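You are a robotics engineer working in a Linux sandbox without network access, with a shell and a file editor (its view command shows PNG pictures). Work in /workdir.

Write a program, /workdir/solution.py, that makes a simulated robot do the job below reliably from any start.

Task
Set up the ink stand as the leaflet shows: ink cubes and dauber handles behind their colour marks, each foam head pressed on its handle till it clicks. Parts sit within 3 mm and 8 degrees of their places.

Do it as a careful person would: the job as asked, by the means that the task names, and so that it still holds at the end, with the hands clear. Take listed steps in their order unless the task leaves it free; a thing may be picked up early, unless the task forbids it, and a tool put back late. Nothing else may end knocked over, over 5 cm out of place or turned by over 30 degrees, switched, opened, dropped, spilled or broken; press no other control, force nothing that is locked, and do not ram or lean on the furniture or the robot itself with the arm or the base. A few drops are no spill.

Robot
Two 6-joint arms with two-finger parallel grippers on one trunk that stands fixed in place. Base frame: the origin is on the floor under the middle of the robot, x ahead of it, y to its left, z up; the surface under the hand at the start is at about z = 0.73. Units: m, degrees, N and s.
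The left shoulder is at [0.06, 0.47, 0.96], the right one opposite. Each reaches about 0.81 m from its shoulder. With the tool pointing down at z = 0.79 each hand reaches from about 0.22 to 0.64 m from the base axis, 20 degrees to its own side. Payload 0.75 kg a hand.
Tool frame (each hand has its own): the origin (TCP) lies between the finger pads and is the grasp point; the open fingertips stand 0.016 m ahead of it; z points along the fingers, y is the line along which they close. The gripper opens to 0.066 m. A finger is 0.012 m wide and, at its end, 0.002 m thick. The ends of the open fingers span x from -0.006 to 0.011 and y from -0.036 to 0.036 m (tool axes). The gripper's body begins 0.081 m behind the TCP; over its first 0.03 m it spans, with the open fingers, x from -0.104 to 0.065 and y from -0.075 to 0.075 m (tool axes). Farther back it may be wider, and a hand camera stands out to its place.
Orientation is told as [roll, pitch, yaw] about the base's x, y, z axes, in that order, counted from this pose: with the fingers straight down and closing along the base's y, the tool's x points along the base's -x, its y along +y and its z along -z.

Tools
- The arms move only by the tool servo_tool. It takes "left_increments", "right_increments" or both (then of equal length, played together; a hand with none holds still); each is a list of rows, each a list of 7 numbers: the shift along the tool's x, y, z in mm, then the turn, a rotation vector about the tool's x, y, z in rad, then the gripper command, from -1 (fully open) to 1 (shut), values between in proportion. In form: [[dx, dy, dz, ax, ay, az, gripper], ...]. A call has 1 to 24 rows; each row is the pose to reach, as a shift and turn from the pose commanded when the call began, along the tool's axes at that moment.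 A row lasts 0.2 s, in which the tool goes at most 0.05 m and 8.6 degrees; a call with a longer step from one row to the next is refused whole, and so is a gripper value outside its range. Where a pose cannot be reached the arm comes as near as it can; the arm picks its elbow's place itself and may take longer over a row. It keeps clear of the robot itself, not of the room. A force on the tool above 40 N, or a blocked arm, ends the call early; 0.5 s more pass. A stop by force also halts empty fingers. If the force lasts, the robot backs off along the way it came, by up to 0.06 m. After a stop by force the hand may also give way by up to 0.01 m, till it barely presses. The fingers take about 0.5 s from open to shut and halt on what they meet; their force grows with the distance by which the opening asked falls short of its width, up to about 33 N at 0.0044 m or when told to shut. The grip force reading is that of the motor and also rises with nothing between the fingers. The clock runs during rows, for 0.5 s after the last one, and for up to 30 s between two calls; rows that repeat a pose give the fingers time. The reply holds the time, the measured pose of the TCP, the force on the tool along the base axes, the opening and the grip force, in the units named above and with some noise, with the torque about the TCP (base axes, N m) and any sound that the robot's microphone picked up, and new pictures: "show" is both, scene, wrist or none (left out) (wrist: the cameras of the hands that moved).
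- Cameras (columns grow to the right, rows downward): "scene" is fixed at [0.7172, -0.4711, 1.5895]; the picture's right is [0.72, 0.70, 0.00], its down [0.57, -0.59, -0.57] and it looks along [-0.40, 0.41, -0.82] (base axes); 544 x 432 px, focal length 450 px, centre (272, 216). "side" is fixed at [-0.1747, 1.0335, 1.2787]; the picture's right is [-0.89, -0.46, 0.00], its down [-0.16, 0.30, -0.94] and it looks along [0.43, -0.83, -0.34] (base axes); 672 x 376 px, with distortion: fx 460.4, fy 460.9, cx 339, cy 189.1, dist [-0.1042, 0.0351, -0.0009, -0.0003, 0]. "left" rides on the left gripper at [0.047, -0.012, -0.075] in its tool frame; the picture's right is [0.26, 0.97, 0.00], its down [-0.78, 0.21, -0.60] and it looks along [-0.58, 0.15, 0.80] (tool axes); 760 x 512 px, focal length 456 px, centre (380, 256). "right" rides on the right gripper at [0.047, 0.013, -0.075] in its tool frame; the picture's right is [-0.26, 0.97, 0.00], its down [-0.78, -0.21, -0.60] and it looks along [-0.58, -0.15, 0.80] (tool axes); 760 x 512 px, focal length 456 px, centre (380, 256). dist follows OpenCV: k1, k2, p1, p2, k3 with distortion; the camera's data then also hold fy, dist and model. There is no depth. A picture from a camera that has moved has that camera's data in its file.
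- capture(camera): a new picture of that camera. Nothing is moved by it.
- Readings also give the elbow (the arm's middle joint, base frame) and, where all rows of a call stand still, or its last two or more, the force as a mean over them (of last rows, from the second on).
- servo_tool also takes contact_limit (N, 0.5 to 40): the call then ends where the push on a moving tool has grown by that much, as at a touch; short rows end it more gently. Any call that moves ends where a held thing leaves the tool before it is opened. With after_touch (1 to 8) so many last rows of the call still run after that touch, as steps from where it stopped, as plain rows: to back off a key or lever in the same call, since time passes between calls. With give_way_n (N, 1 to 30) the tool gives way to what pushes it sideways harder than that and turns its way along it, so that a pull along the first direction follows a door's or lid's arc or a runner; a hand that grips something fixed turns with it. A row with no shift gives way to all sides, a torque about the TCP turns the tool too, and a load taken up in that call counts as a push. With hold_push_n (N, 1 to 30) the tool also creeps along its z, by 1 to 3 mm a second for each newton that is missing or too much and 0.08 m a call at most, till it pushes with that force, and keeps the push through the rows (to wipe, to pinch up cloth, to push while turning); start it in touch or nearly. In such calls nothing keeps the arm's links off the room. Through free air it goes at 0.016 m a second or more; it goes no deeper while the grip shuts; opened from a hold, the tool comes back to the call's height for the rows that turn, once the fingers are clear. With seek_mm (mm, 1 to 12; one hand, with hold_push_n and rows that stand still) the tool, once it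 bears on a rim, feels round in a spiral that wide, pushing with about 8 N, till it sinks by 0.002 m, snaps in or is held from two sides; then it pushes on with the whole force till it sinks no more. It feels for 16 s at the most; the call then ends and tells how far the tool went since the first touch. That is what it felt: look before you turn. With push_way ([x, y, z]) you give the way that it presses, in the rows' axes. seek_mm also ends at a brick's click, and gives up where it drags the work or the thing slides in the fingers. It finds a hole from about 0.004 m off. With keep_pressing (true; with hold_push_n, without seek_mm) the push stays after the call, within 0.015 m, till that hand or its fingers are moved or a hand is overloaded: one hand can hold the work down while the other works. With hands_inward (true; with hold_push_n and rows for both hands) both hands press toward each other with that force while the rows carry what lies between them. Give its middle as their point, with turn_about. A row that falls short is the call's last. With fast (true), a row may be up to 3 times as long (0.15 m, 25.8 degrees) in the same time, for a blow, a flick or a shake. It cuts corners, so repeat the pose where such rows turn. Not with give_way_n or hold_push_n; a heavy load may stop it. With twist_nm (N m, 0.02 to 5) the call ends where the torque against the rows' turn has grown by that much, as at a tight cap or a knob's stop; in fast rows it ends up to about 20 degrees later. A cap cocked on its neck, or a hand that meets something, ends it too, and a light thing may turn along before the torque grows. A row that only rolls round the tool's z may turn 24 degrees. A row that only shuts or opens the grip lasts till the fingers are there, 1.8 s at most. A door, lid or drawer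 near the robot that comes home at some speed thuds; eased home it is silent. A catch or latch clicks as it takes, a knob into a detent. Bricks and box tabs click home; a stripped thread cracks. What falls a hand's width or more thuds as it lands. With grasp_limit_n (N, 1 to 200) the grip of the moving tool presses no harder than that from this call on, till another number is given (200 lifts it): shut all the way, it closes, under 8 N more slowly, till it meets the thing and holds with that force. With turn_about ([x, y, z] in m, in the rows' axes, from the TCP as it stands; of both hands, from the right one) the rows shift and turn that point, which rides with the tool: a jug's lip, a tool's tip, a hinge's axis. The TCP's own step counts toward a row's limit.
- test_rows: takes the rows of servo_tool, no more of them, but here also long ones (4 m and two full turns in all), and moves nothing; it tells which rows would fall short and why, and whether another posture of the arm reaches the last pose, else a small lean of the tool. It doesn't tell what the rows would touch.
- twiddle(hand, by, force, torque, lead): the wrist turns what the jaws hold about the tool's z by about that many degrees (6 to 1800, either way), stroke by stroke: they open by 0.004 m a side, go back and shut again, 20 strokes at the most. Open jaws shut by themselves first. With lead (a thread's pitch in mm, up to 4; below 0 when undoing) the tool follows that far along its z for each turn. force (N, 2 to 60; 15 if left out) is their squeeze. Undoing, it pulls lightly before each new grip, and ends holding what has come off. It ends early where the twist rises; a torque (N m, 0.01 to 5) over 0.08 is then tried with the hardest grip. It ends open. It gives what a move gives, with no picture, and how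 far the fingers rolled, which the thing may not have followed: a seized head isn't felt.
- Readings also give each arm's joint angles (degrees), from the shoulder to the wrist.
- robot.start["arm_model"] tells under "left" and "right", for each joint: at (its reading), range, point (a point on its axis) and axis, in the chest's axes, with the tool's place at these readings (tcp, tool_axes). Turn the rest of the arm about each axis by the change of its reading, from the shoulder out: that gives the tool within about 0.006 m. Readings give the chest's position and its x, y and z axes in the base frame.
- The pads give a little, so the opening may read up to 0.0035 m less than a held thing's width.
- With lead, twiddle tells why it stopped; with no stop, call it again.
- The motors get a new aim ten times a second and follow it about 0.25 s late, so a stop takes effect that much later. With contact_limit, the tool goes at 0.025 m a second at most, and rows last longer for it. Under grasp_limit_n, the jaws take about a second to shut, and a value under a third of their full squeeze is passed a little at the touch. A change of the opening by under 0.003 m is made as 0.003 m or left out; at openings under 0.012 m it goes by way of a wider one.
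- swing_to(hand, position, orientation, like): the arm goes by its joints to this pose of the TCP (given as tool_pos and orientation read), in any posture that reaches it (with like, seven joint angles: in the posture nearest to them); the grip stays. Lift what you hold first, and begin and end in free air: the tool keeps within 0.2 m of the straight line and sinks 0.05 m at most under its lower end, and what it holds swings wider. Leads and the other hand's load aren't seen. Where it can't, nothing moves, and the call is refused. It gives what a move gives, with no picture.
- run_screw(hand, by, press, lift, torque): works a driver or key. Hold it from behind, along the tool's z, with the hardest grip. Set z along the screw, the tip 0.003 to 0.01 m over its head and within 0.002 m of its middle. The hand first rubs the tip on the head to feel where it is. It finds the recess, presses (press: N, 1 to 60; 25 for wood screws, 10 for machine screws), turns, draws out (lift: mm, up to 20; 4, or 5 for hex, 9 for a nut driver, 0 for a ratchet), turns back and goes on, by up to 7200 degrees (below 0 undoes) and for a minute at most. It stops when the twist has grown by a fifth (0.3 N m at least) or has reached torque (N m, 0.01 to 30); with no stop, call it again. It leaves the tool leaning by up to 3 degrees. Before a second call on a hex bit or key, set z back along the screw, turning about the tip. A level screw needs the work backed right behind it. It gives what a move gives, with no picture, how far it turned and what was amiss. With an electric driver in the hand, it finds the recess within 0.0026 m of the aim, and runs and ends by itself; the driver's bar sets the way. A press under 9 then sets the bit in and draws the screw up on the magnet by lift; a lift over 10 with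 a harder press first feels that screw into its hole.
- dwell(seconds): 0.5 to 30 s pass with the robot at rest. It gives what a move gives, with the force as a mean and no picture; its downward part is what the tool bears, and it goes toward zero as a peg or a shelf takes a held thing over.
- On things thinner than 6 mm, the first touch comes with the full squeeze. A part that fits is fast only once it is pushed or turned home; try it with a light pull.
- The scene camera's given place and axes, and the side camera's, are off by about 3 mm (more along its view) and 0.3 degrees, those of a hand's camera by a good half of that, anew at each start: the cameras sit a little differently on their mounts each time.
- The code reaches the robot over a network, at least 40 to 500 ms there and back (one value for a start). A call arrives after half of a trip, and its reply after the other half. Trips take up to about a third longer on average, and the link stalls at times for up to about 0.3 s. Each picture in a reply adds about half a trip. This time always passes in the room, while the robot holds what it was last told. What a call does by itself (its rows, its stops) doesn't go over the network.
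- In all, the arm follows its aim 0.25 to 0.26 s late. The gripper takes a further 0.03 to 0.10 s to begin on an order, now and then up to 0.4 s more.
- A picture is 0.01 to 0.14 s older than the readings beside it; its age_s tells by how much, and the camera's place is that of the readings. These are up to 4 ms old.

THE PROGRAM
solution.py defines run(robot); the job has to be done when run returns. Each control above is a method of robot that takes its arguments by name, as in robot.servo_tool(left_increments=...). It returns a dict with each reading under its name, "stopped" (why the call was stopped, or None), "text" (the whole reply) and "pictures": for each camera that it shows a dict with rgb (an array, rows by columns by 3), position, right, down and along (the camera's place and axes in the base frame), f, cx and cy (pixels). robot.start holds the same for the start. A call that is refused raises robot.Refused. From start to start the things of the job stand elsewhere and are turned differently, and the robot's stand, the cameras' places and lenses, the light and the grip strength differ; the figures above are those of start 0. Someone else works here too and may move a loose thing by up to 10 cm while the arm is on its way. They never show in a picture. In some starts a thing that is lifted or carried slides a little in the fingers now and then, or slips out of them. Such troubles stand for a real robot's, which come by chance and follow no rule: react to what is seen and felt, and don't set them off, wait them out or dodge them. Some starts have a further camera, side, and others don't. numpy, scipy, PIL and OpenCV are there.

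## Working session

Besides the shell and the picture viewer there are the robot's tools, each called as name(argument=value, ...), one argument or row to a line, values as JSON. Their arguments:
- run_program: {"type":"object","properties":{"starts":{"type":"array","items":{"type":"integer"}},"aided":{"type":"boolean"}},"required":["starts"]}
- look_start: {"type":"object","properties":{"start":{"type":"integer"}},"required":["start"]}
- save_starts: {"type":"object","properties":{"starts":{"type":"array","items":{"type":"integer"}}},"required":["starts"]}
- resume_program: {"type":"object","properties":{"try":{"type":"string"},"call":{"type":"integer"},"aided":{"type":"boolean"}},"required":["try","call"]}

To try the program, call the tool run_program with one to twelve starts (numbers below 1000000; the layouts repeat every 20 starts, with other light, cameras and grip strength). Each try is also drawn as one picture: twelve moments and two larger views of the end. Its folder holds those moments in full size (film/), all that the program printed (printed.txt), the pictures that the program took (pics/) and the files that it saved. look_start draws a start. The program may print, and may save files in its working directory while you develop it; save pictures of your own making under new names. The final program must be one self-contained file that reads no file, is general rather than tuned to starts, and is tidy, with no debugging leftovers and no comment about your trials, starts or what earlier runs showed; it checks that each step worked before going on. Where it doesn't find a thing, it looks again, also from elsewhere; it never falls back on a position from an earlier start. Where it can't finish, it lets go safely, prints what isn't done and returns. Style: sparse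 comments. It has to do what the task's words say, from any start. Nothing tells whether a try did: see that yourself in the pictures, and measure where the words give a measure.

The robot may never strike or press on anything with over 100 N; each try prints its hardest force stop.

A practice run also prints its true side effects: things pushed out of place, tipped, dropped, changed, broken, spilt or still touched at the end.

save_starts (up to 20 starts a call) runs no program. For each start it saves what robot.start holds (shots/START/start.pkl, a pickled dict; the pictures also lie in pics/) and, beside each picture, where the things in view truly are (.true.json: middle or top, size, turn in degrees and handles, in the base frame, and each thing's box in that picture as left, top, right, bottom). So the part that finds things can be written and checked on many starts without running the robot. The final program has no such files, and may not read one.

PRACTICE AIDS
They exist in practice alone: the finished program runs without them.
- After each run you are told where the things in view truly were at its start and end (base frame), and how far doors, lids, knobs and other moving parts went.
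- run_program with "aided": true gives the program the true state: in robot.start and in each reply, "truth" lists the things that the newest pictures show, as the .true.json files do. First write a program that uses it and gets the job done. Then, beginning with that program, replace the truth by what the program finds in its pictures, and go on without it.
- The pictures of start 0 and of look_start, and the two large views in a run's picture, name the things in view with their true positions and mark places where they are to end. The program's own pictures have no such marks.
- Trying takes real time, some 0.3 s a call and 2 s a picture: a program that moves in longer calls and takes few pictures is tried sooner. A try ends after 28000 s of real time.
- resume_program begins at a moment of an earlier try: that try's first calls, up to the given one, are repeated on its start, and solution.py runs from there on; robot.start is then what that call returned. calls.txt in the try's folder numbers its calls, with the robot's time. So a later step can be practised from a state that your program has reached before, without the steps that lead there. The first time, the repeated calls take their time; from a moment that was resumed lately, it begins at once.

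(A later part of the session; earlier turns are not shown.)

```bash
cd /workdir && cat src/g_job.py
```

```text
# ---------------------------------------------------------------- the job

TRIES = 8


class Job:
    def __init__(self, robot):
        self.hands = [Hand(robot, side) for side in ('left', 'right')]
        self.scene, self.area = Scene(self.hands), None
        self.hand = self.load = self.held = None  # the hand at work, what it holds, and that in its tool frame
        self.pressed, self.tries, self.drag_due = set(), collections.Counter(), True
        self.handicaps = collections.defaultdict(collections.Counter)  # for hands that failed to put a part in

    # ---- moving and looking

    def park(self, hand):
        goal = pose((0.3, hand.sign * 0.44, 0.27), tool_axes(-hand.sign * 10 * DEG, 0))
        hand.follow(plan_way(hand, self.scene, goal))

    def use(self, hand):
        for other in self.hands:
            if other is not hand and self.hand in (None, other):
                self.park(other)
        self.hand = hand

    def travel(self, goal):
        self.carry()
        self.hand.follow(plan_way(self.hand, self.scene, goal, self.load), 0.025 if self.load else 0.04)

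    def carry(self):
        if self.load:
            self.load.T = self.hand.tool @ self.held

    def look(self):
        view = self.hand.look()
        self.carry()
        view.sound = self.scene.base is None or self.scene.sight_base(view)
        if not view.sound and view.locked and not view.firm:
            view.T, view.locked = view.reckoned, False
            view.sound = self.scene.sight_base(view)
        self.hand.trust(view)
        self.carry()
        return view

    def explore(self, hands, cells, views, steepest=1.0):
        """One more picture of the cells, from where the views so far show them least."""
        def covered(view):
            slope = unit(view.eye - cells)[:, 2]
            return view.sees(view.project(cells), 25) * np.clip(4 * slope - 2.4, 0, 1) * (slope <= steepest)

        need, options = np.prod([np.ones(len(cells))] + [1 - 0.7 * covered(view) for view in views], 0), []
        for hand in hands:
            mount = hand.cal.mount()
            for x, y, heading, tilt in itertools.product(np.arange(0.28, 0.53, 0.06), np.arange(-0.06, 0.45, 0.06),
                                                         (-75, -40, -5, 30), (-18, 3, 20)):
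                T = pose((x, hand.sign * y, 0.21), tool_axes(hand.sign * heading * DEG, tilt * DEG))
                if hand.stretch(T) < REACH - 0.012:
                    view = hand.view.at(T @ mount)
                    fresh = np.clip(min([norm(view.eye - v.eye) for v in views] + [1]) / 0.08, 0.01, 1)
                    options.append((covered(view) @ need * fresh * (1.5 if hand is self.hand else 1), hand, T))
        hand, T = next((hand, T) for _, hand, T in sorted(options, key=lambda o: -o[0]) if hand.joints(T) is not None)
        self.use(hand)
        self.travel(T)
        view = self.look()
        if self.load:
            view.hidden |= silhouette(view, [self.load.corners], 25)
        return view

    def survey(self):
        """Calibrate both arms on the mat, give them one frame by way of the base, and find everything."""
        views, bases = [], []
        for hand in self.hands:
            side = sorted((-0.05 - hand.sign * 0.06, -0.05 + hand.sign * 0.4))
            cells, own, base = lattice((0.26, 0.64), side, (0.02, 0.02), step=0.02), [], None
            while base is None:
                if len(own) == 16:
                    raise Trouble('the base was not found')
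                own.append(self.explore([hand], cells, own))
                if len(own) >= 6 and hand.cal.count >= 4:
                    for view in own:
                        hand.cal.locate(view, view.q, learn=False)
                    base = find_base([view for view in own if view.locked])
            bases.append(base)
            shift = np.round((bases[0].T - base.T)[:3, 3] / GRID) * GRID
            hand.cal.x[6:9] += shift
            hand.slack = np.eye(4)
            views += [view.at(shifted(view.T, shift)) for view in own if view.locked]
        fit(bases[0], views, [])
        self.scene.things.append(bases[0])
        x, y, _ = self.scene.home = bases[0].T[:3, 3]
        near = min(hand.shoulder[0] for hand in self.hands) + TRUNK_AHEAD + 0.02
        self.area = np.array([(max(x - 0.27, near), x + 0.17), (y - 0.5, y + 0.5)])
        self.scene.find(views, self.area)
        self.hunt(self.area, views, 12)
        corners = np.vstack([thing.corners[:, :2] for thing in self.scene.things])
        self.scene.bounds = corners.min(0), corners.max(0)
        trace('survey', ' '.join(f'{t}:{t.T[0, 3] * 1e3:.0f},{t.T[1, 3] * 1e3:.0f}' for t in self.scene.things))  #D

    def wanted(self):
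        return [key for key in self.scene.missing() if self.tries[key] < TRIES]

    def hunt(self, area, views, most):
        """Take further pictures of the area till nothing is missing."""
        for k in range(most):
            if not self.wanted():
                return
            trace('missing', [(s.name, c) for s, c in self.scene.missing()])  #D
            unnamed = [t.middle for t in self.scene.things if t.colour is None and t.shape not in (BASE, RAIL)]
            cells = (np.array(unnamed), views, 0.9) if unnamed and k % 3 < 2 else (self.cells(area), views)
            views.append(self.explore(self.free_hands(), *cells))
            self.scene.find(views, area)
            show(views[-1], self.scene.things)  #D

    def cells(self, area):
        return lattice(*area, (0.02, 0.02), step=0.02)

    def free_hands(self):
        return [self.hand] if self.load else self.hands

    def around(self, points, span):
        low, high = np.min(points, 0)[:2] - span, np.max(points, 0)[:2] + span
        return np.clip(np.c_[low, high], self.area[:, :1], self.area[:, 1:])

    def review(self):
        """Bring the scene up to date about the spots where something went wrong."""
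        scene, views = self.scene, []
        for _ in range(2):
            views.append(self.explore(self.free_hands(), self.cells(self.around(scene.clues, 0.08)), views))
        if not all(view.sound for view in views):
            self.refind_base(views)
        for view in views:
            scene.revise(view, [self.load])
        area = self.around(scene.clues, 0.135)
        scene.find(views, area)
        show(views[-1], scene.things)  #D
        self.hunt(area, views, 4)
        self.hunt(self.area, views, 10)
        scene.clues.clear()
        for key in self.wanted():
            self.tries[key] += TRIES // 2

    def refind_base(self, views):
        for _ in range(6):
            views.append(self.explore(self.free_hands(), self.cells(self.around(self.scene.base.corners, 0.03)), views))
            riders = [Thing(t.shape, inv(self.scene.base.T) @ t.T) for t in self.scene.things if t.seated]
            base = find_base([view for view in views if view.locked], riders)
            if base is not None:
                trace('base found again', mm(diff(base.T, self.scene.base.T)[:3]), deg(diff(base.T, self.scene.base.T)[5]))  #D
                self.scene.home, self.drag_due = self.scene.home + (base.T - self.scene.base.T)[:3, 3], True
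                return self.scene.move_base(base.T)
        raise Trouble('the base was not found')

    # ---- handling

    def holding(self, thing):
        return abs(self.hand.width - HOLDS[thing.shape].width * MM + 0.001) < 0.004

    def pick(self, thing, plan):
        hand, scene = plan.hand, self.scene
        trace('PLAN', thing, hand, round(plan.cost, 2), 'tilt', deg(np.arcsin(plan.grasp[0, 2])), mm(plan.grasp[:3, 3]), mm(plan.width), 'to', mm(plan.end[:3, 3]))  #D
        self.use(hand)
        hand.set_width(plan.width)
        twin, before = inv(thing.T) @ plan.start, plan.start @ plan.grasp @ pose(-EZ * APPROACH)
        self.travel(before)
        view = self.look()
        if thing.shape is not BASE:
            self.sight_target(thing, view)
        elif not view.sound:
            raise Trouble('the base is not where it was')
        if scene.revise(view, [thing]) or norm(diff(thing.T @ twin, plan.start) * (1, 1, 1, 0.05, 0.05, 0.05)) > 0.006:
            raise Trouble('something has been moved')
        thing.T = thing.T @ twin
        tool = thing.T @ plan.grasp
        hand.settle(tool @ pose(-EZ * 0.018), 0.0025, tries=3)
        hand.settle(shifted(tool, EZ * 0.003), 0.0015, tries=2)
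        hand.settle(tool, 0.0009, tries=3)
        hand.set_width(0)
        trace('shut', hand.width, hand.reply[hand.side + '_grip_force'])  #D
        if not self.holding(thing):
            scene.clues.append(thing.middle)
            raise Trouble(f'the {thing} is not in the fingers')
        held = inv(hand.tool) @ thing.T
        self.load, self.held = thing, shifted(held, -EY * apply(held, plan.grasp[:3, 3])[1])

    def sight_target(self, thing, view):
        others, best = self.scene.without(thing).things, (0, None)
        loose = stiffness((3, 3, 0), (0, 0, 6 if thing.shape.period else 0))
        for span in (0.002, 0.014):
            seen = copy.copy(thing)
            search(seen, [view], others, square(span, 0.001), width=2)
            quality, count = fit(seen, [view], others, loose)
            best = max(best, (quality, seen.T), key=lambda b: b[0])
            trace('target', thing, round(quality, 2), count, mm(diff(seen.T, thing.T)[:3]), view.locked)  #D
            if quality > 0.58:
                break
        show(view, self.scene.things)  #D
        if best[0] < 0.45:
            self.scene.forget(thing)
            raise Trouble(f'the {thing} is not where it was')
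        thing.T = best[1]

    def sight_load(self, view):
        """Measure how the load sits in the fingers; it may have slid or turned between them."""
        thing, tool, best = self.load, self.hand.tool, (0, None)
        others, axes, arm = self.scene.without(thing).things, tool[:3, :3], (tool - thing.T)[:3, 3]
        turns = np.arange(-12, 13, 1 if thing.shape is RAIL else 1.5) * DEG
        searches = [(0.004, turns, axes[:, 0])] * (thing.shape is HANDLE)
        searches += [(0.016, turns * (1 if thing.shape is RAIL else 2), axes[:, 1])]
        for reach, wide in [(0.001, None), (0.003, None)] + [(0.002, wide) for wide in searches]:
            seen = copy.copy(thing)
            if wide:
                search(seen, [view], others, square(wide[0], 0.00125)[:, [0, 2, 1]] @ axes.T, wide[1], 3, wide[2], arm)
            roll = 2 if thing.shape.period else 0.8
            loose = stiffness((1.5, 0.6, 1.5), (0.8, 1.5, roll), axes, (tool - seen.T)[:3, 3])
            quality, count = fit(seen, [view], others, loose, reach)
            doubt = 0.03 * bool(wide) + 8 * norm(seen.middle - thing.middle)
            best = max(best, (quality * min(count / 25, 1) - doubt, seen.T), key=lambda b: b[0])
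            trace('load', thing, round(quality, 2), count, mm(diff(seen.T, thing.T)[:3] @ axes), deg(diff(seen.T, thing.T)[3:] @ axes), mm(apply(inv(tool) @ seen.T, MM * np.array(HOLDS[thing.shape].point))))  #D
            if best[0] > 0.73:
                break
        if best[0] < 0.35 or not self.holding(thing):
            show(view, self.scene.things)  #D
            raise Trouble(f'the {thing} has slipped')
        thing.T, self.held = best[1], inv(tool) @ best[1]

    def sight_place(self, view):
        """Where the load has to go, by the part that takes it."""
        scene, thing = self.scene, self.load
        taker, goal = scene.taker(thing), scene.place_of(thing)
        if not view.sound:
            raise Trouble('the base is not where it was')
        if taker is scene.base:
            return goal
        home = nearest_twin(taker.shape, scene.place_of(taker), taker.T)
        seen = Thing(taker.shape, shifted(home, 0.5 * (taker.T - home)[:3, 3]))
        snug = stiffness((0.6, 0.6, 0), (0, 0, 0.2 if taker.shape is RAIL else 0))
        quality, count = fit(seen, [view], scene.without(taker).things, snug, 0.002)
        trace('taker', taker, round(quality, 2), count, mm(diff(seen.T, home)[:3]), deg(diff(seen.T, home)[5]))  #D
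        if count > 25 and quality < 0.25:
            raise Trouble(f'the {taker} is not where it was')
        return seen.T @ inv(home) @ goal

    def over(self, goal, height):
        """The tool pose that has the load this high over the goal, leant a little at the end of the reach."""
        T = shifted(goal, EZ * height)
        lean = np.r_[0, 0, 0, unit(np.cross(EZ, self.hand.shoulder - T[:3, 3])) * 0.25 * DEG]
        for _ in range(10):
            if self.hand.stretch(T @ inv(self.held)) > REACH - 0.003:
                T = nudged(T, lean)
        return T @ inv(self.held)

    def suiting(self, goals):
        goal = plan_put(self.hand, self.scene, self.load, inv(self.held), goals)
        if goal is None:
            raise Trouble(f'the {self.load} cannot be put there as it is held')
        return goal

    def insert(self, goal):
        """Put the load into its place."""
        hand, thing = self.hand, self.load
        rim = HOLDS[thing.shape].entry * MM
        self.travel(self.over(goal, rim + 0.013))
        for _ in range(5):
            before, view = self.held, self.look()
            self.sight_load(view)
            goal = nearest_twin(thing.shape, self.sight_place(view), goal)
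            show(view, self.scene.things)  #D
            if norm(diff(self.held, before) * (1, 1, 1, 0.07, 0.07, 0.07)) > 0.004:
                goal = self.suiting([goal])
                self.travel(self.over(goal, rim + 0.013))
                continue
            tips = apply(self.held, MM * np.outer(PINS if thing.shape is RAIL else [0], EX))
            hand.clicked, place = False, inv(self.scene.base.T) @ goal
            with contextlib.suppress(Stopped):
                hand.settle(self.over(goal, rim + 0.006), 0.0014, tips)
                hand.settle(self.over(goal, rim + 0.002), 0.0008, tips)
                self.lower(goal, rim)
                if thing.shape is HEAD:
                    self.push(self.over(goal, 0.002), (6, 10, 14))
            view = self.look()
            self.sight_load(view)
            off = diff(thing.T, self.scene.base.T @ place)
            trace('in?', mm(off[:3]), deg(off[3:]), hand.clicked)  #D
            show(view, self.scene.things)  #D
            if thing.shape is HEAD and hand.clicked:
                self.pressed.add(thing.colour)
                return
            if off[2] < {HEAD: 0.0042, CUBE: 0.0035}.get(thing.shape, 0.005) and norm(off[:2]) < 0.0025:
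                return
            hand.lift(rim + 0.011 - off[2])
        raise Trouble(f'the {thing} does not go in')

    def lower(self, goal, rim):
        """Sink the load; where it bears on the rim, slide it about the middle till it drops in."""
        shape, height, aside, stalls = self.load.shape, rim + 0.002, np.zeros(3), 0
        while height > (0.0038 if shape is HEAD else 0.0015) and stalls < (9 if height > 0.004 else 2):
            step = (0.003 if height > rim - 0.003 else 0.011) + 0.0004 * stalls
            target = self.over(shifted(goal, aside), max(min(height, rim) - step, -0.002))
            self.hand.move(target, shake=SHAKE * (shape is not RAIL))
            self.carry()
            off = (self.load.T - goal)[:3, 3]
            trace('  lower', mm(aside[:2]), mm(off), np.round(self.hand.reply[self.hand.side + '_ft_force']))  #D
            if off[2] > height - 0.001:
                stalls += 1
                aside = rot(EZ * 2.4 * stalls) @ EX * 0.0003 * stalls - np.clip(off, -0.002, 0.002) * (1, 1, 0)
            elif off[2] < rim - 0.002:
                aside = np.zeros(3)
            height = min(height, off[2])

    def push(self, T, forces):
        """Press down at T harder and harder, till it clicks or the hand slides off."""
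        hand = self.hand
        for force in forces:
            heard = hand.clicked
            hand.press(T, force)
            off = (hand.tool - T)[:3, 3]
            trace('  press', force, mm(off), np.round(hand.reply[hand.side + '_ft_force']), hand.clicked)  #D
            if heard or norm(off[:2]) > 0.005 or off[2] < -0.006:
                break
        hand.press(hand.tool, 0)

    def release(self):
        """Let go, draw back and look."""
        thing, hand = self.load, self.hand
        self.carry()
        self.load = None
        hand.set_width(hand.width + HOLDS[thing.shape].gaps[1] * MM)
        hand.lift(thing.corners[:, 2].max() + 0.03 - hand.tool[2, 3])
        return self.look()

    def put_down(self, spot):
        """Stand the load on the mat."""
        hand, thing = self.hand, self.load
        self.travel(self.over(spot, 0.012))
        self.sight_load(self.look())
        hand.settle(self.over(spot, 0.005), 0.002, self.held[None, :3, 3], 2)
        for height in (0, -0.001, -0.003):
            hand.move(self.over(spot, height), shake=0)
            self.carry()
            if thing.T[2, 3] < 0.0012:
                break
        self.held = inv(hand.tool) @ flat_pose(*thing.T[:2, 3], 0, yaw_of(thing.T))
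        self.sight_target(thing, self.release())

    def drag(self):
        """Draw the base a little nearer where its places are hard to reach."""
        plan, base = plan_drag(self.hands, self.scene), self.scene.base
        if plan is not None:
            self.pick(base, plan)
            self.load = None
            aim = shifted(self.hand.tool, (plan.end - base.T)[:3, 3])
            for _ in range(3):
                self.hand.move(aim, 0.005, 0)
                moved = self.hand.tool @ self.held
                aim = shifted(aim, np.clip(0.7 * (plan.end - moved)[:3, 3], -0.005, 0.005) * (1, 1, 0))
                trace('  dragging', mm(diff(moved, plan.end)[:3]), np.round(self.hand.reply[self.hand.side + '_ft_force']))  #D
            self.hand.press(self.hand.tool, 0)
            self.scene.move_base(flat_pose(*moved[:2, 3], 0, yaw_of(moved)))
            trace('dragged', mm(diff(moved, plan.end)[:3]), deg(diff(moved, plan.end)[3:]))  #D
            self.hand.set_width(plan.width)
            self.hand.lift(0.06)
            view = self.look()
            show(view, self.scene.things)  #D
            if not view.sound:
                raise Trouble('the base is not where it should be')
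        self.drag_due = False

    def press_head(self, head):
        """Press a head that sits on its peg home with the shut fingertips."""
        options = []
        for hand, tilt, T in itertools.product(self.hands, TILTS, twins(HEAD, head.T)):
            tip = MM * np.array([3 + np.clip(0.6 * tilt, -5, 5), 0, 16])
            tool = T @ pose(EZ * 0.024, tool_axes(0, tilt * DEG)) @ pose(-tip)
            cost = (tilt / 20) ** 2 + (hand is not self.hand) + norm(diff(tool, hand.tool)[3:]) ** 2 / 6
            cost += pose_cost(hand, self.scene.without(head), head, [tool, shifted(tool, EZ * 0.02)], 0.0)
            options.append((cost, hand, inv(head.T) @ tool))
        cost, hand, grasp = min(options, key=lambda o: o[0])
        if cost == np.inf:
            raise Trouble(f'the {head} cannot be pressed')
        self.use(hand)
        self.travel(shifted(head.T @ grasp, EZ * 0.018))
        self.check_seated(head, self.look())
        T = shifted(head.T @ grasp, EZ * head.proud)
        hand.set_width(0)
        hand.settle(shifted(T, EZ * 0.004), 0.0012)
        hand.clicked = False
        with contextlib.suppress(Stopped):
            self.push(T, (6, 12, 17, 22, 26, 30, 34))
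        hand.lift(0.022)
        hand.set_width(0.04)
        self.check_seated(head, self.look())
        if hand.clicked or head.proud < 0.0008:
            self.pressed.add(head.colour)

    def check_seated(self, thing, view):
        seated = self.scene.sight_seated(thing, [view])
        show(view, self.scene.things)  #D
        if not seated:
            self.scene.forget(thing)
            raise Trouble(f'the {thing} is not seen in its place')

    def install(self, thing):
        """Put the thing in its place, or else where the next move can."""
        key = thing.shape, thing.colour
        if not thing.seated:
            plan = (plan_step(self.hands, self.scene, thing, self.handicaps[key])
                    or plan_step(self.hands, self.scene.cramped(), thing, self.handicaps[key]))
            if plan is None:
                self.tries[key] += TRIES // 2
                return print(f'no way to take the {thing} to its place')
            self.pick(thing, plan)
            if plan.end[2, 3] < FLOOR * MM / 2:
                return self.put_down(plan.end)
            self.handicaps[key][plan.hand] += 1.5
            self.insert(plan.end)
            self.check_seated(thing, self.release())
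            self.drag_due |= thing.shape is RAIL
        if thing.shape is HEAD and thing.colour not in self.pressed:
            self.press_head(thing)

    def recover(self):
        """Get the hand free and the scene up to date."""
        hand, scene = self.hand, self.scene
        scene.clues.append(hand.tool[:3, 3])
        if self.load and not self.holding(self.load):
            self.carry()
            scene.forget(self.load)
            self.load = None
        if not self.load:
            hand.set_width(max(hand.width + 0.006, 0.034))
        hand.lift(0.05)
        self.review()
        if self.load:
            self.set_aside()

    def set_aside(self):
        self.put_down(self.suiting(self.near_spots()))

    def near_spots(self):
        return sorted(free_spots(self.scene, self.load), key=lambda T: norm((T - self.hand.tool)[:2, 3]))[:40]

    def let_down(self):
        """Lower the load onto the mat, however it sits in the fingers."""
        self.carry()
        hand, here = self.hand, self.hand.tool
        height = min(self.load.corners[:, 2].min(), here[2, 3] - 0.018)
        for spot in self.near_spots():
            T = shifted(here, np.r_[(spot - self.load.T)[:2, 3], 0.002 - height])
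            if hand.joints(T) is not None:
                self.travel(shifted(T, EZ * 0.02))
                return hand.move(T, shake=0)

    def attempt(self, step, *args):
        try:
            return step(*args)
        except Trouble as trouble:
            print(trouble)
            trace('TROUBLE', trouble)  #D
        for _ in range(3):
            try:
                return self.recover()
            except Trouble as trouble:
                print(trouble)
                trace('TROUBLE', trouble)  #D
        raise Trouble('the hand could not be freed')

    # ---- the order of work

    def done(self, key):
        thing = self.scene.get(*key)
        return thing is not None and thing.seated and (thing.shape is not HEAD or thing.colour in self.pressed)

    def next_step(self):
        for stage in STAGES:
            keys = [key for key in stage if not self.done(key) and self.tries[key] < TRIES
                    and self.scene.ready(Thing(key[0], None, key[1]))]
            if keys:
                return min(keys, key=lambda key: self.tries[key])
        return None

    def inspect(self):
        """Look the whole stand over, and take up again whatever is not in its place."""
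        scene, views = self.scene, []
        parts = [thing for thing in scene.things if thing.seated]
        while parts and len(views) < 8:
            views.append(self.explore(self.hands, np.array([thing.middle for thing in parts]), views, 0.93))
            show(views[-1], scene.things)  #D
            if len(views) > 2:
                parts = [thing for thing in parts if not scene.sight_seated(thing, views)]
        for thing in parts:
            scene.forget(thing)
            self.tries[thing.shape, thing.colour] += 1
        if scene.clues:
            raise Trouble('not everything is seen in its place')

    def work(self):
        if self.scene.base is None:
            self.survey()
        for _ in range(3):
            while key := self.next_step():
                checkpoint(self)  #D
                while self.drag_due and self.tries[BASE] < TRIES:
                    self.tries[BASE] += 1
                    self.attempt(self.drag)
                self.tries[key] += 1
                thing = self.scene.get(*key)
                self.attempt(self.install, thing) if thing else self.attempt(self.recover)
            self.attempt(self.inspect)
            for key in self.tries:
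                self.tries[key] = min(self.tries[key], TRIES - 3)
            if not self.next_step():
                break

    def finish(self):
        for step in (self.set_aside, self.let_down, self.release):
            if self.load:
                with contextlib.suppress(Trouble):
                    step()
        for hand in self.hands:
            with contextlib.suppress(Trouble):
                self.park(hand)
        undone = [str(Thing(key[0], None, key[1])) for key in itertools.chain(*STAGES) if not self.done(key)]
        print('Not done: ' + ', '.join(undone) if undone else 'The ink stand is set up.')


def run(robot):
    job = Job(robot)
    job = resumed(job, robot)  #D
    try:
        job.work()
    except Trouble as trouble:
        print('Giving up:', trouble)
    finally:
        job.finish()
```

```bash
cd /workdir && cat dev/lib.py && ls runs/037_start450087 | head -80 && grep -n "green head\|survey\|TROUBLE\|dragged\|effort\|drag " runs/037_start450087/trace.txt | head -60
```

```text
import pickle,sys,time,glob,json
for _f in sorted(glob.glob('/workdir/src/*.py')): exec(compile(open(_f).read(),_f,'exec'))
np.set_printoptions(precision=3, suppress=True, linewidth=200)
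def draw(view,things,scale=1,im=None,crop=None):
    im=cv2.resize(view.rgb[:,:,::-1],None,fx=scale,fy=scale,interpolation=cv2.INTER_CUBIC)
    cs,_=cv2.findContours(cv2.resize(view.hidden.astype('u1'),None,fx=scale,fy=scale,interpolation=0),cv2.RETR_LIST,cv2.CHAIN_APPROX_NONE)
    cv2.drawContours(im,cs,-1,(255,0,255),1)
    for t in things:
        P,D=visible_edges(t,view,things)
        for u in view.project(apply(t.T,P)):
            cv2.circle(im,tuple(((u+0.5)*scale*16-8).astype(int)),int(16*max(0.7,scale/3)),(255,255,0) if t.shape is not BASE else (255,0,0),-1,cv2.LINE_AA,4)
    if crop is not None:
        c=((view.project(crop[0])+0.5)*scale).astype(int); r=int(crop[1]*scale)
        im=cv2.copyMakeBorder(im,2*r,2*r,2*r,2*r,0); c=np.clip(c,-r,[760*scale+r,512*scale+r]).astype(int)
        im=im[c[1]+r:c[1]+3*r,c[0]+r:c[0]+3*r]
    return im
def sheet(ims,n,name='v/a.png'):
    ims=list(ims); h=max(i.shape[0] for i in ims); w=max(i.shape[1] for i in ims)
    ims=[cv2.copyMakeBorder(i,0,h-i.shape[0],0,w-i.shape[1],0) for i in ims]
    while len(ims)%n: ims.append(np.zeros_like(ims[0]))
    cv2.imwrite('/workdir/'+name,np.vstack([np.hstack(ims[k:k+n]) for k in range(0,len(ims),n)]))
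SHAPES={s.name:s for s in (BASE,RAIL,HANDLE,HEAD,CUBE)}
def trace(*a): pass
def show(*a): pass
def mm(x): return np.round(np.asarray(x)*1e3,1)
def deg(x): return np.round(np.asarray(x)/DEG,1)
def shot(run,k):
    d=pickle.load(open(glob.glob(f'/workdir/runs/{run}*')[0]+f'/o{k:04d}.pkl','rb'))
    v=View(dict(rgb=cv2.imdecode(d['png'],1),f=d['f'],cx=d['centre'][0]+.5,cy=d['centre'][1]+.5),d['T'])
    v.hidden=np.unpackbits(d['hidden']).reshape(v.hidden.shape)>0; v.q,v.side,v.locked=d['q'],d['side'],True; v.grey=d.get('grey',0j)
    things=[]
    for n,T,c,s in d['things']: t=Thing(SHAPES[n],T,c); t.seated=s; things.append(t)
    return v,things
def moves(path):
    f=open(path,'rb'); out=[]
    while True:
        try: out.append(pickle.load(f))
        except EOFError: return out
def state(run,k=None):
    d=glob.glob(f'/workdir/runs/{run}*')[0]
    ks=sorted(int(f.split('state')[-1][:-4]) for f in glob.glob(d+'/state*.pkl'))
    k=ks[0] if k is None else max(x for x in ks if x<=k)
    class U(pickle.Unpickler):
        def persistent_load(self,key):
            kind,n=key.split(':')
            return SHAPES[n] if kind=='shape' else None if kind=='robot' else globals()[n]
    job=U(open(f"{d}/state{k}.pkl","rb")).load(); job.scene.hands=job.hands; job.scene.caution=1.0; return job
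calls.txt
film
film.png
moves.pkl
o0031.jpg
o0031.pkl
o0033.jpg
o0033.pkl
o0036.jpg
o0036.pkl
o0038.jpg
o0038.pkl
o0040.jpg
o0040.pkl
o0043.jpg
o0043.pkl
o0045.jpg
o0045.pkl
o0060.jpg
o0060.pkl
o0063.jpg
o0063.pkl
o0070.jpg
o0070.pkl
o0077.jpg
o0077.pkl
o0080.jpg
o0080.pkl
o0095.jpg
o0095.pkl
o0099.jpg
o0099.pkl
o0107.jpg
o0107.pkl
o0117.jpg
o0117.pkl
o0120.jpg
o0120.pkl
o0123.jpg
o0123.pkl
o0129.jpg
o0129.pkl
o0139.jpg
o0139.pkl
o0142.jpg
o0142.pkl
o0145.jpg
o0145.pkl
o0157.jpg
o0157.pkl
o0161.jpg
o0161.pkl
o0167.jpg
o0167.pkl
o0177.jpg
o0177.pkl
o0180.jpg
o0180.pkl
o0183.jpg
o0183.pkl
o0189.jpg
o0189.pkl
o0202.jpg
o0202.pkl
o0205.jpg
o0205.pkl
o0208.jpg
o0208.pkl
o0215.jpg
o0215.pkl
o0226.jpg
o0226.pkl
o0229.jpg
o0229.pkl
o0233.jpg
o0233.pkl
o0240.jpg
o0240.pkl
o0250.jpg
o0250.pkl
35:  45   87 survey base:570,-20 rail:435,-20 yellow cube:429,321 red cube:419,256 red handle:523,188 orange handle:620,256 purple cube:428,-359 blue handle:426,-292 purple handle:519,-359 blue cube:622,-295 orange cube:615,319 orange head:514,256 green cube:519,-298 green handle:611,-362 purple head:422,-227 blue head:520,-228 green head:613,-229 yellow handle:433,189 yellow head:528,319 red head:622,187
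37:  45   88 effort 63.3
38:  45   88   drag 25.0 135.0 31.2 2.5
39:  45   89   drag 25.0 180.0 27.5 2.4
40:  45   89   drag 25.0 225.0 29.3 False
41:  45   89   drag 25.0 270.0 48.7 False
53:  57  134 dragged [ 2.1 -4.8 -0. ] [ 0.  -0.  -2.5]
79:  80  178 effort 27.3
80:  80  178   drag 25.0 90.0 63.0 False
81:  80  179   drag 25.0 135.0 31.0 False
82:  80  179   drag 25.0 180.0 27.5 False
83:  80  180   drag 25.0 225.0 30.7 False
84:  80  180   drag 42.0 180.0 8.9 1.8
96:  92  219 dragged [ 3.4 -5.   1. ] [ 0.2 -0.4 -1.6]
354: 321  678 PLAN green head right hand 2.99 tilt 30.0 [-3.6  0.  21.9] 50.8 to [566.5 -49.2  84. ]
358: 325  687 target green head 0.1 89 [-1.5  1.8 -0. ] True
359: 325  687 target green head 0.13 89 [-1.5 -6.1 -0. ] True
360: 325  687 TROUBLE the green head is not where it was
364: 331  696 seated green head 0.0 0 [0. 0. 0.] [0. 0. 0.] None sure -0.15
```

```bash
cd /workdir && cat src/c_find.py && cat src/b_things.py
```

```text
# ---------------------------------------------------------------- finding things

HUES = np.array([26, 52, 78, 147, 247, 318]) * DEG
HUE_SPREADS = np.array([11, 10, 11, 22, 22, 20]) * DEG
VIVID = np.array([0.35, 0.72, 0.6, 0.2, 0.25, 0.25])


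def chroma(view):
    if view.chroma is None:
        view.chroma = tint(cv2.GaussianBlur(view.rgb.astype('f4'), (0, 0), 1.0), view.grey)
    return view.chroma


def nearest_colour(c):
    return np.abs(wrap(np.angle(c)[..., None] - HUES.astype('f4'))).argmin(-1)


def hue_misfit(c, colour):
    return (wrap(np.angle(c) - HUES[colour]) / HUE_SPREADS[colour]) ** 2


def patches(view, mask, least):
    mask = cv2.morphologyEx((mask & ~view.hidden).astype('u1'), cv2.MORPH_OPEN, np.ones((3, 3), 'u1'))
    count, labels, stats, middles = cv2.connectedComponentsWithStats(mask)
    return [(stats[k, 4], middles[k], labels, k) for k in range(1, count) if stats[k, 4] >= least]


def colour_spots(view):
    """(area, colour, pixel) of each vivid patch."""
    c = chroma(view)
    colour = nearest_colour(c)
    vivid = np.abs(c) > VIVID[colour]
    return [(area, k, uv) for k in range(6) for area, uv, *_ in patches(view, vivid & (colour == k), 40)]


def paint(thing, views, things):
    """Median chroma of the thing's painted faces, if they are in plain sight."""
    W, seen, sound = apply(thing.T, thing.shape.paint), [np.zeros(0)], [np.zeros(0, bool)]
    steps = STEPS[:10, None]
    for view in views:
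        plain = (thing.distance(W + steps[..., None] * unit(view.eye - W), 0.01) > 0.27 * steps - MM).all(0)
        u, v = np.round(view.project(W[plain & in_sight(view, W, things)])).astype(int).T
        seen.append(chroma(view)[v, u])
        sound.append(view.rgb[v, u].max(-1) < 250)
    seen, sound = np.concatenate(seen), np.concatenate(sound)
    seen = seen[sound] if sound.sum() >= 8 else seen
    return middling(seen) if len(seen) >= 6 else None


def facing(views, point, margin=-20):
    return [view for view in views if view.sees(view.project(point), margin)]


def find_base(views, riders=()):
    """Two colour marks at the right distance give a guess, which the edges must bear out."""
    guesses = []
    for view in views:
        marks = [(k, view.on_plane(uv, DECK * MM)[0]) for _, k, uv in colour_spots(view)]
        for (i, a), (j, b) in itertools.permutations(marks, 2):
            if i < j and abs(norm(b - a) - (SLOTS[j] - SLOTS[i]) * MM) < 0.003:
                T = flat_pose(*a[:2], 0, np.arctan2(*(b - a)[1::-1])) @ pose((-SLOTS[i] * MM, -MARK_Y * MM, 0))
                guesses.append(T)
    votes = [sum(norm(diff(T, other) * (1, 1, 1, 0, 0, 0.1)) < 0.008 for other in guesses) for T in guesses]
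    for k in np.argsort(votes)[::-1][:12]:
        base, others = Thing(BASE, guesses[k]), [Thing(t.shape, guesses[k] @ t.T) for t in riders]
        search(base, views, others, square(0.005, 0.00125), np.arange(-3, 3.1, 0.75) * DEG, 1.5)
        quality, count = fit(base, views, others)
        if quality > 0.58 and count > 250:
            return base
    return None


def find_rail(views, things):
    best = 0.62, None
    strips = []
    for view in views:
        c = chroma(view)
        brown = (np.abs(np.angle(c) - 50 * DEG) < 9 * DEG) & (np.abs(np.abs(c) - 0.55) < 0.3)
        strips += [(area, view, labels, k) for area, _, labels, k in patches(view, brown, 1500)]
    for _, view, labels, k in sorted(strips, key=lambda s: -s[0])[:10]:
        P = view.on_plane(np.argwhere(labels == k)[::7, ::-1], RAIL_HEIGHT * MM)
        (x, y), (a, b), turn = cv2.minAreaRect(P[:, :2].astype('f4'))
        if not (0.02 < min(a, b) < 0.05 and 0.06 < max(a, b) < 0.36):
            continue
        rail = Thing(RAIL, flat_pose(x, y, 0, (turn + 90 * (b > a)) * DEG))
        search(rail, [view], things, square(0.008, 0.002)[:, :2] @ [rail.T[:3, 1], 3 * rail.T[:3, 0]],
               np.arange(-3, 3.1, 1) * DEG, 2.5)
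        search(rail, views, things, np.arange(-0.15, 0.15, 0.001)[:, None] * rail.T[:3, 0], width=2)
        search(rail, views, things, square(0.004, 0.001), np.arange(-2, 2.1, 0.5) * DEG)
        quality, count = fit(rail, views, things)
        if count > 200 and quality > best[0]:
            best = quality, rail
    return best[1]


TELLING = {HANDLE: COLLAR * MM, HEAD: 0.011, CUBE: 0.023}  # height of the edges that show best from above


def edge_map(views, cells):
    """The views' edges, cast on a level grid, as complex numbers with twice the angle of their normal."""
    total, weight = np.zeros(cells.shape[:2], 'c8'), np.full(cells.shape[:2], 0.3, 'f4')
    for view in views:
        coarse = np.argwhere(view.sees(view.project(cells[::8, ::8]))) * 8
        if len(coarse):
            part = tuple(slice(max(a - 8, 0), b + 8) for a, b in zip(coarse.min(0), coarse.max(0)))
            uv = view.project(cells[part])
            seen, image = view.sees(uv), view.sample(uv)
            s = ((cv2.Sobel(image, cv2.CV_32F, 0, 1) + 1j * cv2.Sobel(image, cv2.CV_32F, 1, 0)) ** 2).sum(-1)
            total[part] += seen * s / (np.abs(s) + 70 ** 2)
            weight[part] += seen
    return total / weight


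def likely_poses(shape, views, area, things, count):
    height, yaws, maps = TELLING[shape], np.arange(0, max(shape.period, 1e-6), 6 * DEG), []
    cells = np.stack(np.meshgrid(*(np.arange(a, b, MM) for a, b in area), [height], indexing='ij'), -1)[:, :, 0]
    edges, (P, D) = edge_map(views, cells), shape.outline(EZ)
    top = np.abs(P[:, 2] - height) < (0.006 if shape.period else 0.0025)
    for yaw in yaws:
        turn, kernel = rot(EZ * yaw)[:2].T, np.zeros((91, 91), 'c8')
        taps, along = np.round(P[top] @ turn / MM + 45).astype(int), D[top] @ turn @ (1, 1j)
        np.add.at(kernel, tuple(taps.T), -along ** 2 / top.sum())
        maps.append(cv2.filter2D(edges.real, -1, kernel.real) + cv2.filter2D(edges.imag, -1, kernel.imag))
    score = np.max(maps, 0)
    peaks = np.argwhere((score == ndimage.maximum_filter(score, 13)) & (score > 0.08))
    for thing in things:
        peaks = peaks[thing.distance(cells[tuple(peaks.T)] * (1, 1, 0) + EZ * 0.008, 0.007) > 0.006]
    return [flat_pose(*cells[i, j, :2], 0, yaws[np.argmax([m[i, j] for m in maps])])
            for i, j in sorted(peaks, key=lambda p: -score[tuple(p)])[:count]]


def rate(part, views, things):
    views = facing(views, part.middle)
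    quality, count = fit(part, views, things)
    part.paint = paint(part, views, [t for t in things if t is not part])
    vivid = 0.8 if part.paint is None else min(1, 0.4 + abs(part.paint) / 0.4)
    part.score = quality * vivid * min(1, 0.5 + count / 120)
    return part.score


def overlap(a, b):
    return any(p.distance(apply(q.T, q.shape.centres), 0.02).min() < 0.008 for p, q in ((a, b), (b, a)))


def find_parts(views, things, shapes, area, count):
    """Parts that stand on the mat in the area besides the known things, the surest first."""
    tries = [Thing(shape, T) for shape in shapes for T in likely_poses(shape, views, area, things, count)]
    found = []
    for part in sorted(tries, key=lambda part: -rate(part, views, things)):
        if part.score > 0.4 and not any(overlap(part, other) for other in things + found):
            if rate(part, views, things + found) > 0.5:
                found.append(part)
    return found


# ---------------------------------------------------------------- shapes (in mm)

def box(x, y, z0, z1, length, width):
    return x, y, (z0 + z1) / 2, length / 2, width / 2, (z1 - z0) / 2, 0


def rod(x, y, z0, z1, radius):
    return x, y, (z0 + z1) / 2, radius, radius, (z1 - z0) / 2, 1


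def line(a, b, step=3.0, inset=1.5):
    """Edge samples as rows of point and tangent."""
    a, d = np.array(a, float), np.subtract(b, a, dtype=float)
    t = np.linspace(inset, norm(d) - inset, max(2, int(norm(d) / step + 0.01)))
    return np.c_[a + t[:, None] * unit(d), np.tile(unit(d), (len(t), 1))]


def frame(x, y, z, length, width, step=3.0, inset=1.5):
    corners = [(x + i * length / 2, y + j * width / 2, z) for i, j in ((1, 1), (-1, 1), (-1, -1), (1, -1))]
    return np.vstack([line(corners[k - 1], corners[k], step, inset) for k in range(4)])


def ring(x, y, z, radius, step=2.0):
    a = np.linspace(0, 2 * np.pi, int(2 * np.pi * radius / step), endpoint=False)
    return np.c_[x + radius * np.cos(a), y + radius * np.sin(a), z + 0 * a, -np.sin(a), np.cos(a), 0 * a]


def flanks(eye, x, y, z0, z1, radius):
    d = eye[:2] - (x, y)
    if norm(d) < 1.2 * radius:
        return np.zeros((0, 6))
    sides = np.arctan2(d[1], d[0]) + np.array([-1, 1]) * np.arccos(radius / norm(d))
    feet = np.c_[x + radius * np.cos(sides), y + radius * np.sin(sides)]
    return np.vstack([line((*p, z0), (*p, z1), 2.0, 1.0) for p in feet])


def dome(eye, z, radius, height):
    scale = np.array([radius, radius, height])
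    d = (eye - EZ * z) / scale
    edge = ring(0, 0, 1 / norm(d), np.sqrt(1 - 1 / (d @ d)), 0.12).reshape(-1, 3) @ turn_onto(EZ, d).T
    edge = (edge * scale).reshape(-1, 6) + (0, 0, z, 0, 0, 0)
    return edge[edge[:, 2] > z]


class Shape:
    def __init__(self, name, solids, edges, period=0.0, rods=(), domes=(), paint=()):
        self.name, self.period, self.rods, self.domes = name, period, rods, domes
        self.edges, self.paint = np.vstack(edges), np.array(paint) * MM
        solids = np.array(solids, float)
        self.centres, self.halves, self.round = solids[:, :3] * MM, solids[:, 3:6] * MM, solids[:, 6] > 0
        self.low, self.high = (self.centres - self.halves).min(0), (self.centres + self.halves).max(0)
        self.corners = np.array(list(itertools.product(*zip(self.low, self.high))))

    def outline(self, eye):
        rows = np.vstack([self.edges] + [flanks(eye / MM, *r) for r in self.rods]
                         + [dome(eye / MM, *d) for d in self.domes])
        return rows[:, :3] * MM, rows[:, 3:]

    def distance(self, P):
        d = np.abs(P[..., None, :] - self.centres)
        d[..., self.round, :2] = norm(d[..., self.round, :2], axis=-1, keepdims=True) * (1, 0)
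        d -= self.halves
        return (norm(np.maximum(d, 0), axis=-1) + np.minimum(d.max(-1), 0)).min(-1)


COLOURS = ('red', 'orange', 'yellow', 'green', 'blue', 'purple')
SLOTS = 46.0 * (np.arange(6) - 2.5)
PINS = (-148.0, 148.0)
RAIL_Y, POCKET_Y, MARK_Y = 36.0, -24.0, -50.8
FLOOR, DECK, POST, PIN_TOP = 18.0, 24.8, 36.0, 53.0
RAIL_HEIGHT, COLLAR, PEG_TOP = 12.0, 66.0, 71.5

BASE = Shape(
    'base',
    [box(0, 0, 0, FLOOR, 320, 120), box(0, -30.5, FLOOR, DECK, 320, 59)]
    + [rod(x, RAIL_Y, FLOOR, POST, 8) for x in PINS] + [rod(x, RAIL_Y, POST, PIN_TOP, 4) for x in PINS],
    [frame(0, 0, 0, 319.7, 119.7, 6), frame(0, -30.4, DECK, 319.7, 59, 6)]
    + [line((-160, 59.9, 17.8), (160, 59.9, 17.8), 6)] + [line((x, 0, 17.8), (x, 60, 17.8)) for x in (-159.9, 159.9)]
    + [frame(x, POCKET_Y, DECK, 33.6, 33.6) for x in SLOTS] + [frame(x, MARK_Y, DECK, 32.3, 10.6, 3, 4) for x in SLOTS]
    + [ring(x, RAIL_Y, z, r) for x in PINS for z, r in ((FLOOR, 7.9), (POST, 7.9), (PIN_TOP, 2.6))],
    2 * np.pi, rods=[(x, RAIL_Y, *r) for x in PINS for r in ((FLOOR, POST, 7.9), (POST, PIN_TOP - 2, 3.9))])
RAIL = Shape(
    'rail', [box(0, 0, 0, RAIL_HEIGHT, 320, 32)],
    [frame(0, 0, z, 319.8, 31.8, 4) for z in (0, 11.8)]
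    + [ring(x, 0, 11.8, 9.3) for x in SLOTS] + [ring(x, 0, 11.8, 4.6) for x in PINS], np.pi)
HANDLE = Shape(
    'handle', [rod(0, 0, 0, 58, 8.5), rod(0, 0, 58, 62, 10), rod(0, 0, 62, COLLAR, 12), rod(0, 0, COLLAR, PEG_TOP, 4)],
    [ring(0, 0, z, r, 1.7)
     for z, r in ((1.6, 8.5), (36.2, 8.5), (62, 12), (COLLAR, 12), (COLLAR, 3.95), (PEG_TOP, 2.8))],
    rods=[(0, 0, 2, 57, 8.5), (0, 0, COLLAR, PEG_TOP - 1, 3.95)],
    paint=np.vstack([ring(0, 0, z, 8.5)[:, :3] for z in (40, 44, 48, 52)]))
HEAD = Shape(
    'head', [rod(0, 0, 0, 8.7, 13.3), rod(0, 0, 8.7, 17, 12.9), rod(0, 0, 17, 21, 9.8), rod(0, 0, 21, 23.5, 5)],
    [ring(0, 0, 0, 13.65), ring(0, 0, 9, 13.1, 1.5)], rods=[(0, 0, 0, 9, 13.65)], domes=[(15, 13.2, 9.25)],
    paint=np.vstack([ring(0, 0, z, r)[:, :3] for z, r in ((15, 13.2), (19, 11.9), (22, 8.6))]))
CUBE = Shape(
    'cube', [box(0, 0, 0, 23, 31.6, 31.6)],
    [frame(0, 0, z, s, s, 2.5, 3) for z, s in ((1.5, 32.1), (12, 31.5), (22.4, 32), (23.2, 27.5), (23.2, 23.45))]
    + [line((x, y, 2), (x, y, 21)) for x in (-15.6, 15.6) for y in (-15.6, 15.6)], np.pi / 2,
    paint=np.vstack([frame(0, 0, z, s, s, 3, 3)[:, :3] for z, s in ((17, 32), (23.2, 19))]))


class Thing:
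    def __init__(self, shape, T, colour=None):
        self.shape, self.T, self.colour = shape, T, colour
        self.seated, self.paint, self.score, self.proud = False, None, 0.0, 0.0

    def __str__(self):
        return self.shape.name if self.colour is None else f'{COLOURS[self.colour]} {self.shape.name}'

    @property
    def middle(self):
        return apply(self.T, (self.shape.low + self.shape.high) / 2)

    @property
    def corners(self):
        return apply(self.T, self.shape.corners)

    def distance(self, P, within=0.0):
        """Signed distance of points; those farther off than `within` only get that much."""
        L = apply(inv(self.T), P)
        near = ((L > self.shape.low - within) & (L < self.shape.high + within)).all(-1)
        d = np.full(L.shape[:-1], within)
        d[near] = np.minimum(self.shape.distance(L[near]), within)
        return d


# Convex pieces of a finger in the tool frame, as (x, inner y, outer y, z), y counted from the opening.
FINGER = MM * np.array([
    [(-2, 0, 1.5, 16), (8, 0, 2, 16.5), (21, 4, 26, -43), (-30, 9.5, 24, -50), (-24.5, 6, 24, -61.5)],
    [(15, 4, 20, -35), (26, 4.5, 25, -44), (29, 4.5, 25, -52.5), (23, 4.5, 24, -62.5), (-24, 6, 24, -62)],
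    [(20.5, 4.5, 25, -61.5), (19.5, 4.5, 26, -72), (0, 4.5, 24, -75), (-20, 6, 24, -75), (-20, 6, 24, -61)]])


def silhouette(view, bodies, margin):
    """Mask of these convex bodies, each given by points."""
    mask = np.zeros(view.hidden.shape, 'u1')
    for P in bodies:
        cv2.fillConvexPoly(mask, cv2.convexHull(np.clip(view.project(P), -9000, 9000).astype('i4')), 1)
    return cv2.dilate(mask, cv2.getStructuringElement(cv2.MORPH_ELLIPSE, (2 * margin + 1,) * 2)) > 0


def fingers(width):
    return [np.vstack([np.c_[piece[:, 0], side * (width / 2 + piece[:, k]), piece[:, 3]] for k in (1, 2)])
            for piece in FINGER for side in (-1, 1)]


# ---------------------------------------------------------------- fitting shapes to pictures

STEPS = MM * np.r_[1.5, 3, np.arange(5, 30, 3), np.arange(32, 170, 5)]


def unhidden(view, W, things):
    along = W[:, None] + STEPS[:, None] * unit(view.eye - W)[:, None]
    free = np.ones(len(W), bool)
    if len(W):
        low, high = along.min((0, 1)), along.max((0, 1))
        for thing in things:
            if (thing.corners.max(0) > low).all() and (thing.corners.min(0) < high).all():
                free &= thing.distance(along).min(-1) > -0.3 * MM
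    return free


def in_sight(view, W, things):
    ok = view.sees(view.project(W))
    ok[ok] = unhidden(view, W[ok], things)
    return ok


def visible_edges(thing, view, things, test=in_sight):
    P, D = thing.shape.outline(apply(inv(thing.T), view.eye))
    ok = test(view, apply(thing.T, P), {thing, *things})
    return P[ok], D[ok]


def edge_geometry(view, T, P, D):
    """World points, their pixels, the edges' normals in the picture and pixels per metre across them."""
    W = apply(T, P)
    N = np.cross(W - view.eye, D @ T[:3, :3].T)
    n = N @ view.T[:3, :2]
    gain = N / (norm(n, axis=1) * ((W - view.eye) @ view.T[:3, 2]) / view.f + 1e-15)[:, None]
    return W, view.project(W), unit(n), gain


def contrast(a, b):
    s = norm(a - b, axis=-1)
    return s * s / (s * s + 14 ** 2)


def square(span, step):
    k = np.arange(-span, span + step / 2, step)
    return np.array([(x, y, 0) for x in k for y in k])


def search(thing, views, things, shifts, turns=(0.0,), width=1.2, axis=EZ, arm=np.zeros(3)):
    """Of these shifts and turns, take the one with which the thing's edges meet the most contrast."""
    edges = [(view, *visible_edges(thing, view, things, unhidden)) for view in views]
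    best = -np.inf, thing.T
    for turn in turns:
        T, score = nudged(thing.T, np.r_[arm - rot(turn * axis) @ arm, turn * axis]), np.zeros(len(shifts))
        for view, P, D in edges:
            if len(P):
                every = slice(None, None, len(P) // 200 + 1)
                W, _, n, _ = edge_geometry(view, T, P[every], D[every])
                uv = view.project(W + shifts[:, None])
                found = contrast(view.sample(uv + width * n), view.sample(uv - width * n))
                score += every.step * (view.sees(uv) * (found - 0.3)).sum(1)
        best = max(best, (score.max(), shifted(T, shifts[score.argmax()])), key=lambda b: b[0])
    thing.T = best[1]


def edge_offsets(view, uv, n, reach):
    """Offset of the likeliest edge along each normal, and its contrast."""
    s = np.arange(-reach - 1.5, reach + 1.6, 0.5)
    profile = view.sample(uv[:, None] + s[:, None] * n[:, None])
    slope, s = norm(profile[:, 4:] - profile[:, :-4], axis=-1), s[2:-2]
    peak = (slope[:, 1:-1] >= slope[:, :-2]) & (slope[:, 1:-1] > slope[:, 2:])
    strength = peak * contrast(slope[:, 1:-1, None], 0)
    k = (strength * np.sqrt(slope[:, 1:-1]) * np.exp(-2 * (s[1:-1] / reach) ** 2)).argmax(1)
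    a, b, c = (slope[np.arange(len(k)), k + i] for i in range(3))
    return s[k + 1] + 0.25 * np.clip((a - c) / np.minimum(a - 2 * b + c, -1e-6), -1, 1), strength[np.arange(len(k)), k]


def laid_bare(thing, views, things, cover):
    """The share of the thing's edges that are found where the cover should hide them."""
    found = [np.full(3, 0.3)]
    for view in views:
        P, D = visible_edges(thing, view, things)
        covered = ~unhidden(view, apply(thing.T, P), [cover])
        if covered.any():
            e, strength = edge_offsets(view, *edge_geometry(view, thing.T, P[covered], D[covered])[1:3], 3)
            found.append(strength * robust(e, 3))
    return np.concatenate(found).mean()


def stiffness(shift, turn, R=np.eye(3), arm=np.zeros(3)):
    """Information matrix of a pose known within these spreads (mm, degrees), along the axes R, at the end of an arm."""
    A = np.kron(np.eye(2), R.T) @ np.block([[np.eye(3), np.cross(arm, np.eye(3))], [np.zeros((3, 3)), np.eye(3)]])
    spread = np.maximum(np.r_[np.broadcast_to(shift, 3) * MM, np.broadcast_to(turn, 3) * DEG], 1e-6)
    return A.T @ np.diag(spread ** -2) @ A


LEVEL = stiffness((20, 20, 0), (0, 0, 17))


def fit(thing, views, things, info=LEVEL, reach=0.0025):
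    """Refine the thing's pose on the edges in the views; gives the share of edges found, and their number."""
    prior = thing.T
    for k, share in enumerate((1, 0.7, 0.45, 0.25, 0.1, 0)):
        if k % 3 == 0:
            edges = [(view, *visible_edges(thing, view, things)) for view in views]
        rows = [np.zeros((0, 9))]
        for view, P, D in edges:
            if len(P):
                W, uv, n, gain = edge_geometry(view, thing.T, P, D)
                pixels = np.clip(np.round(share * reach * view.f / np.median(norm(W - view.eye, axis=1))), 2, 14)
                rows.append(np.c_[gain, np.cross(W - thing.T[:3, 3], gain),
                                  np.transpose(edge_offsets(view, uv, n, pixels)), np.full(len(W), pixels)])
        rows = np.vstack(rows)
        J, (e, strength, pixels), x = rows[:, :6], rows[:, 6:].T, np.zeros(6)
        for _ in range(3):
            Jw = J * (strength * robust(e - J @ x, 0.7 * pixels))[:, None]
            x = np.linalg.solve(Jw.T @ J + info, Jw.T @ e + info @ diff(prior, thing.T))
        thing.T = nudged(thing.T, x)
    return np.sum(strength * robust(e - J @ x, 2.0)) / max(len(e), 1), len(e)
```

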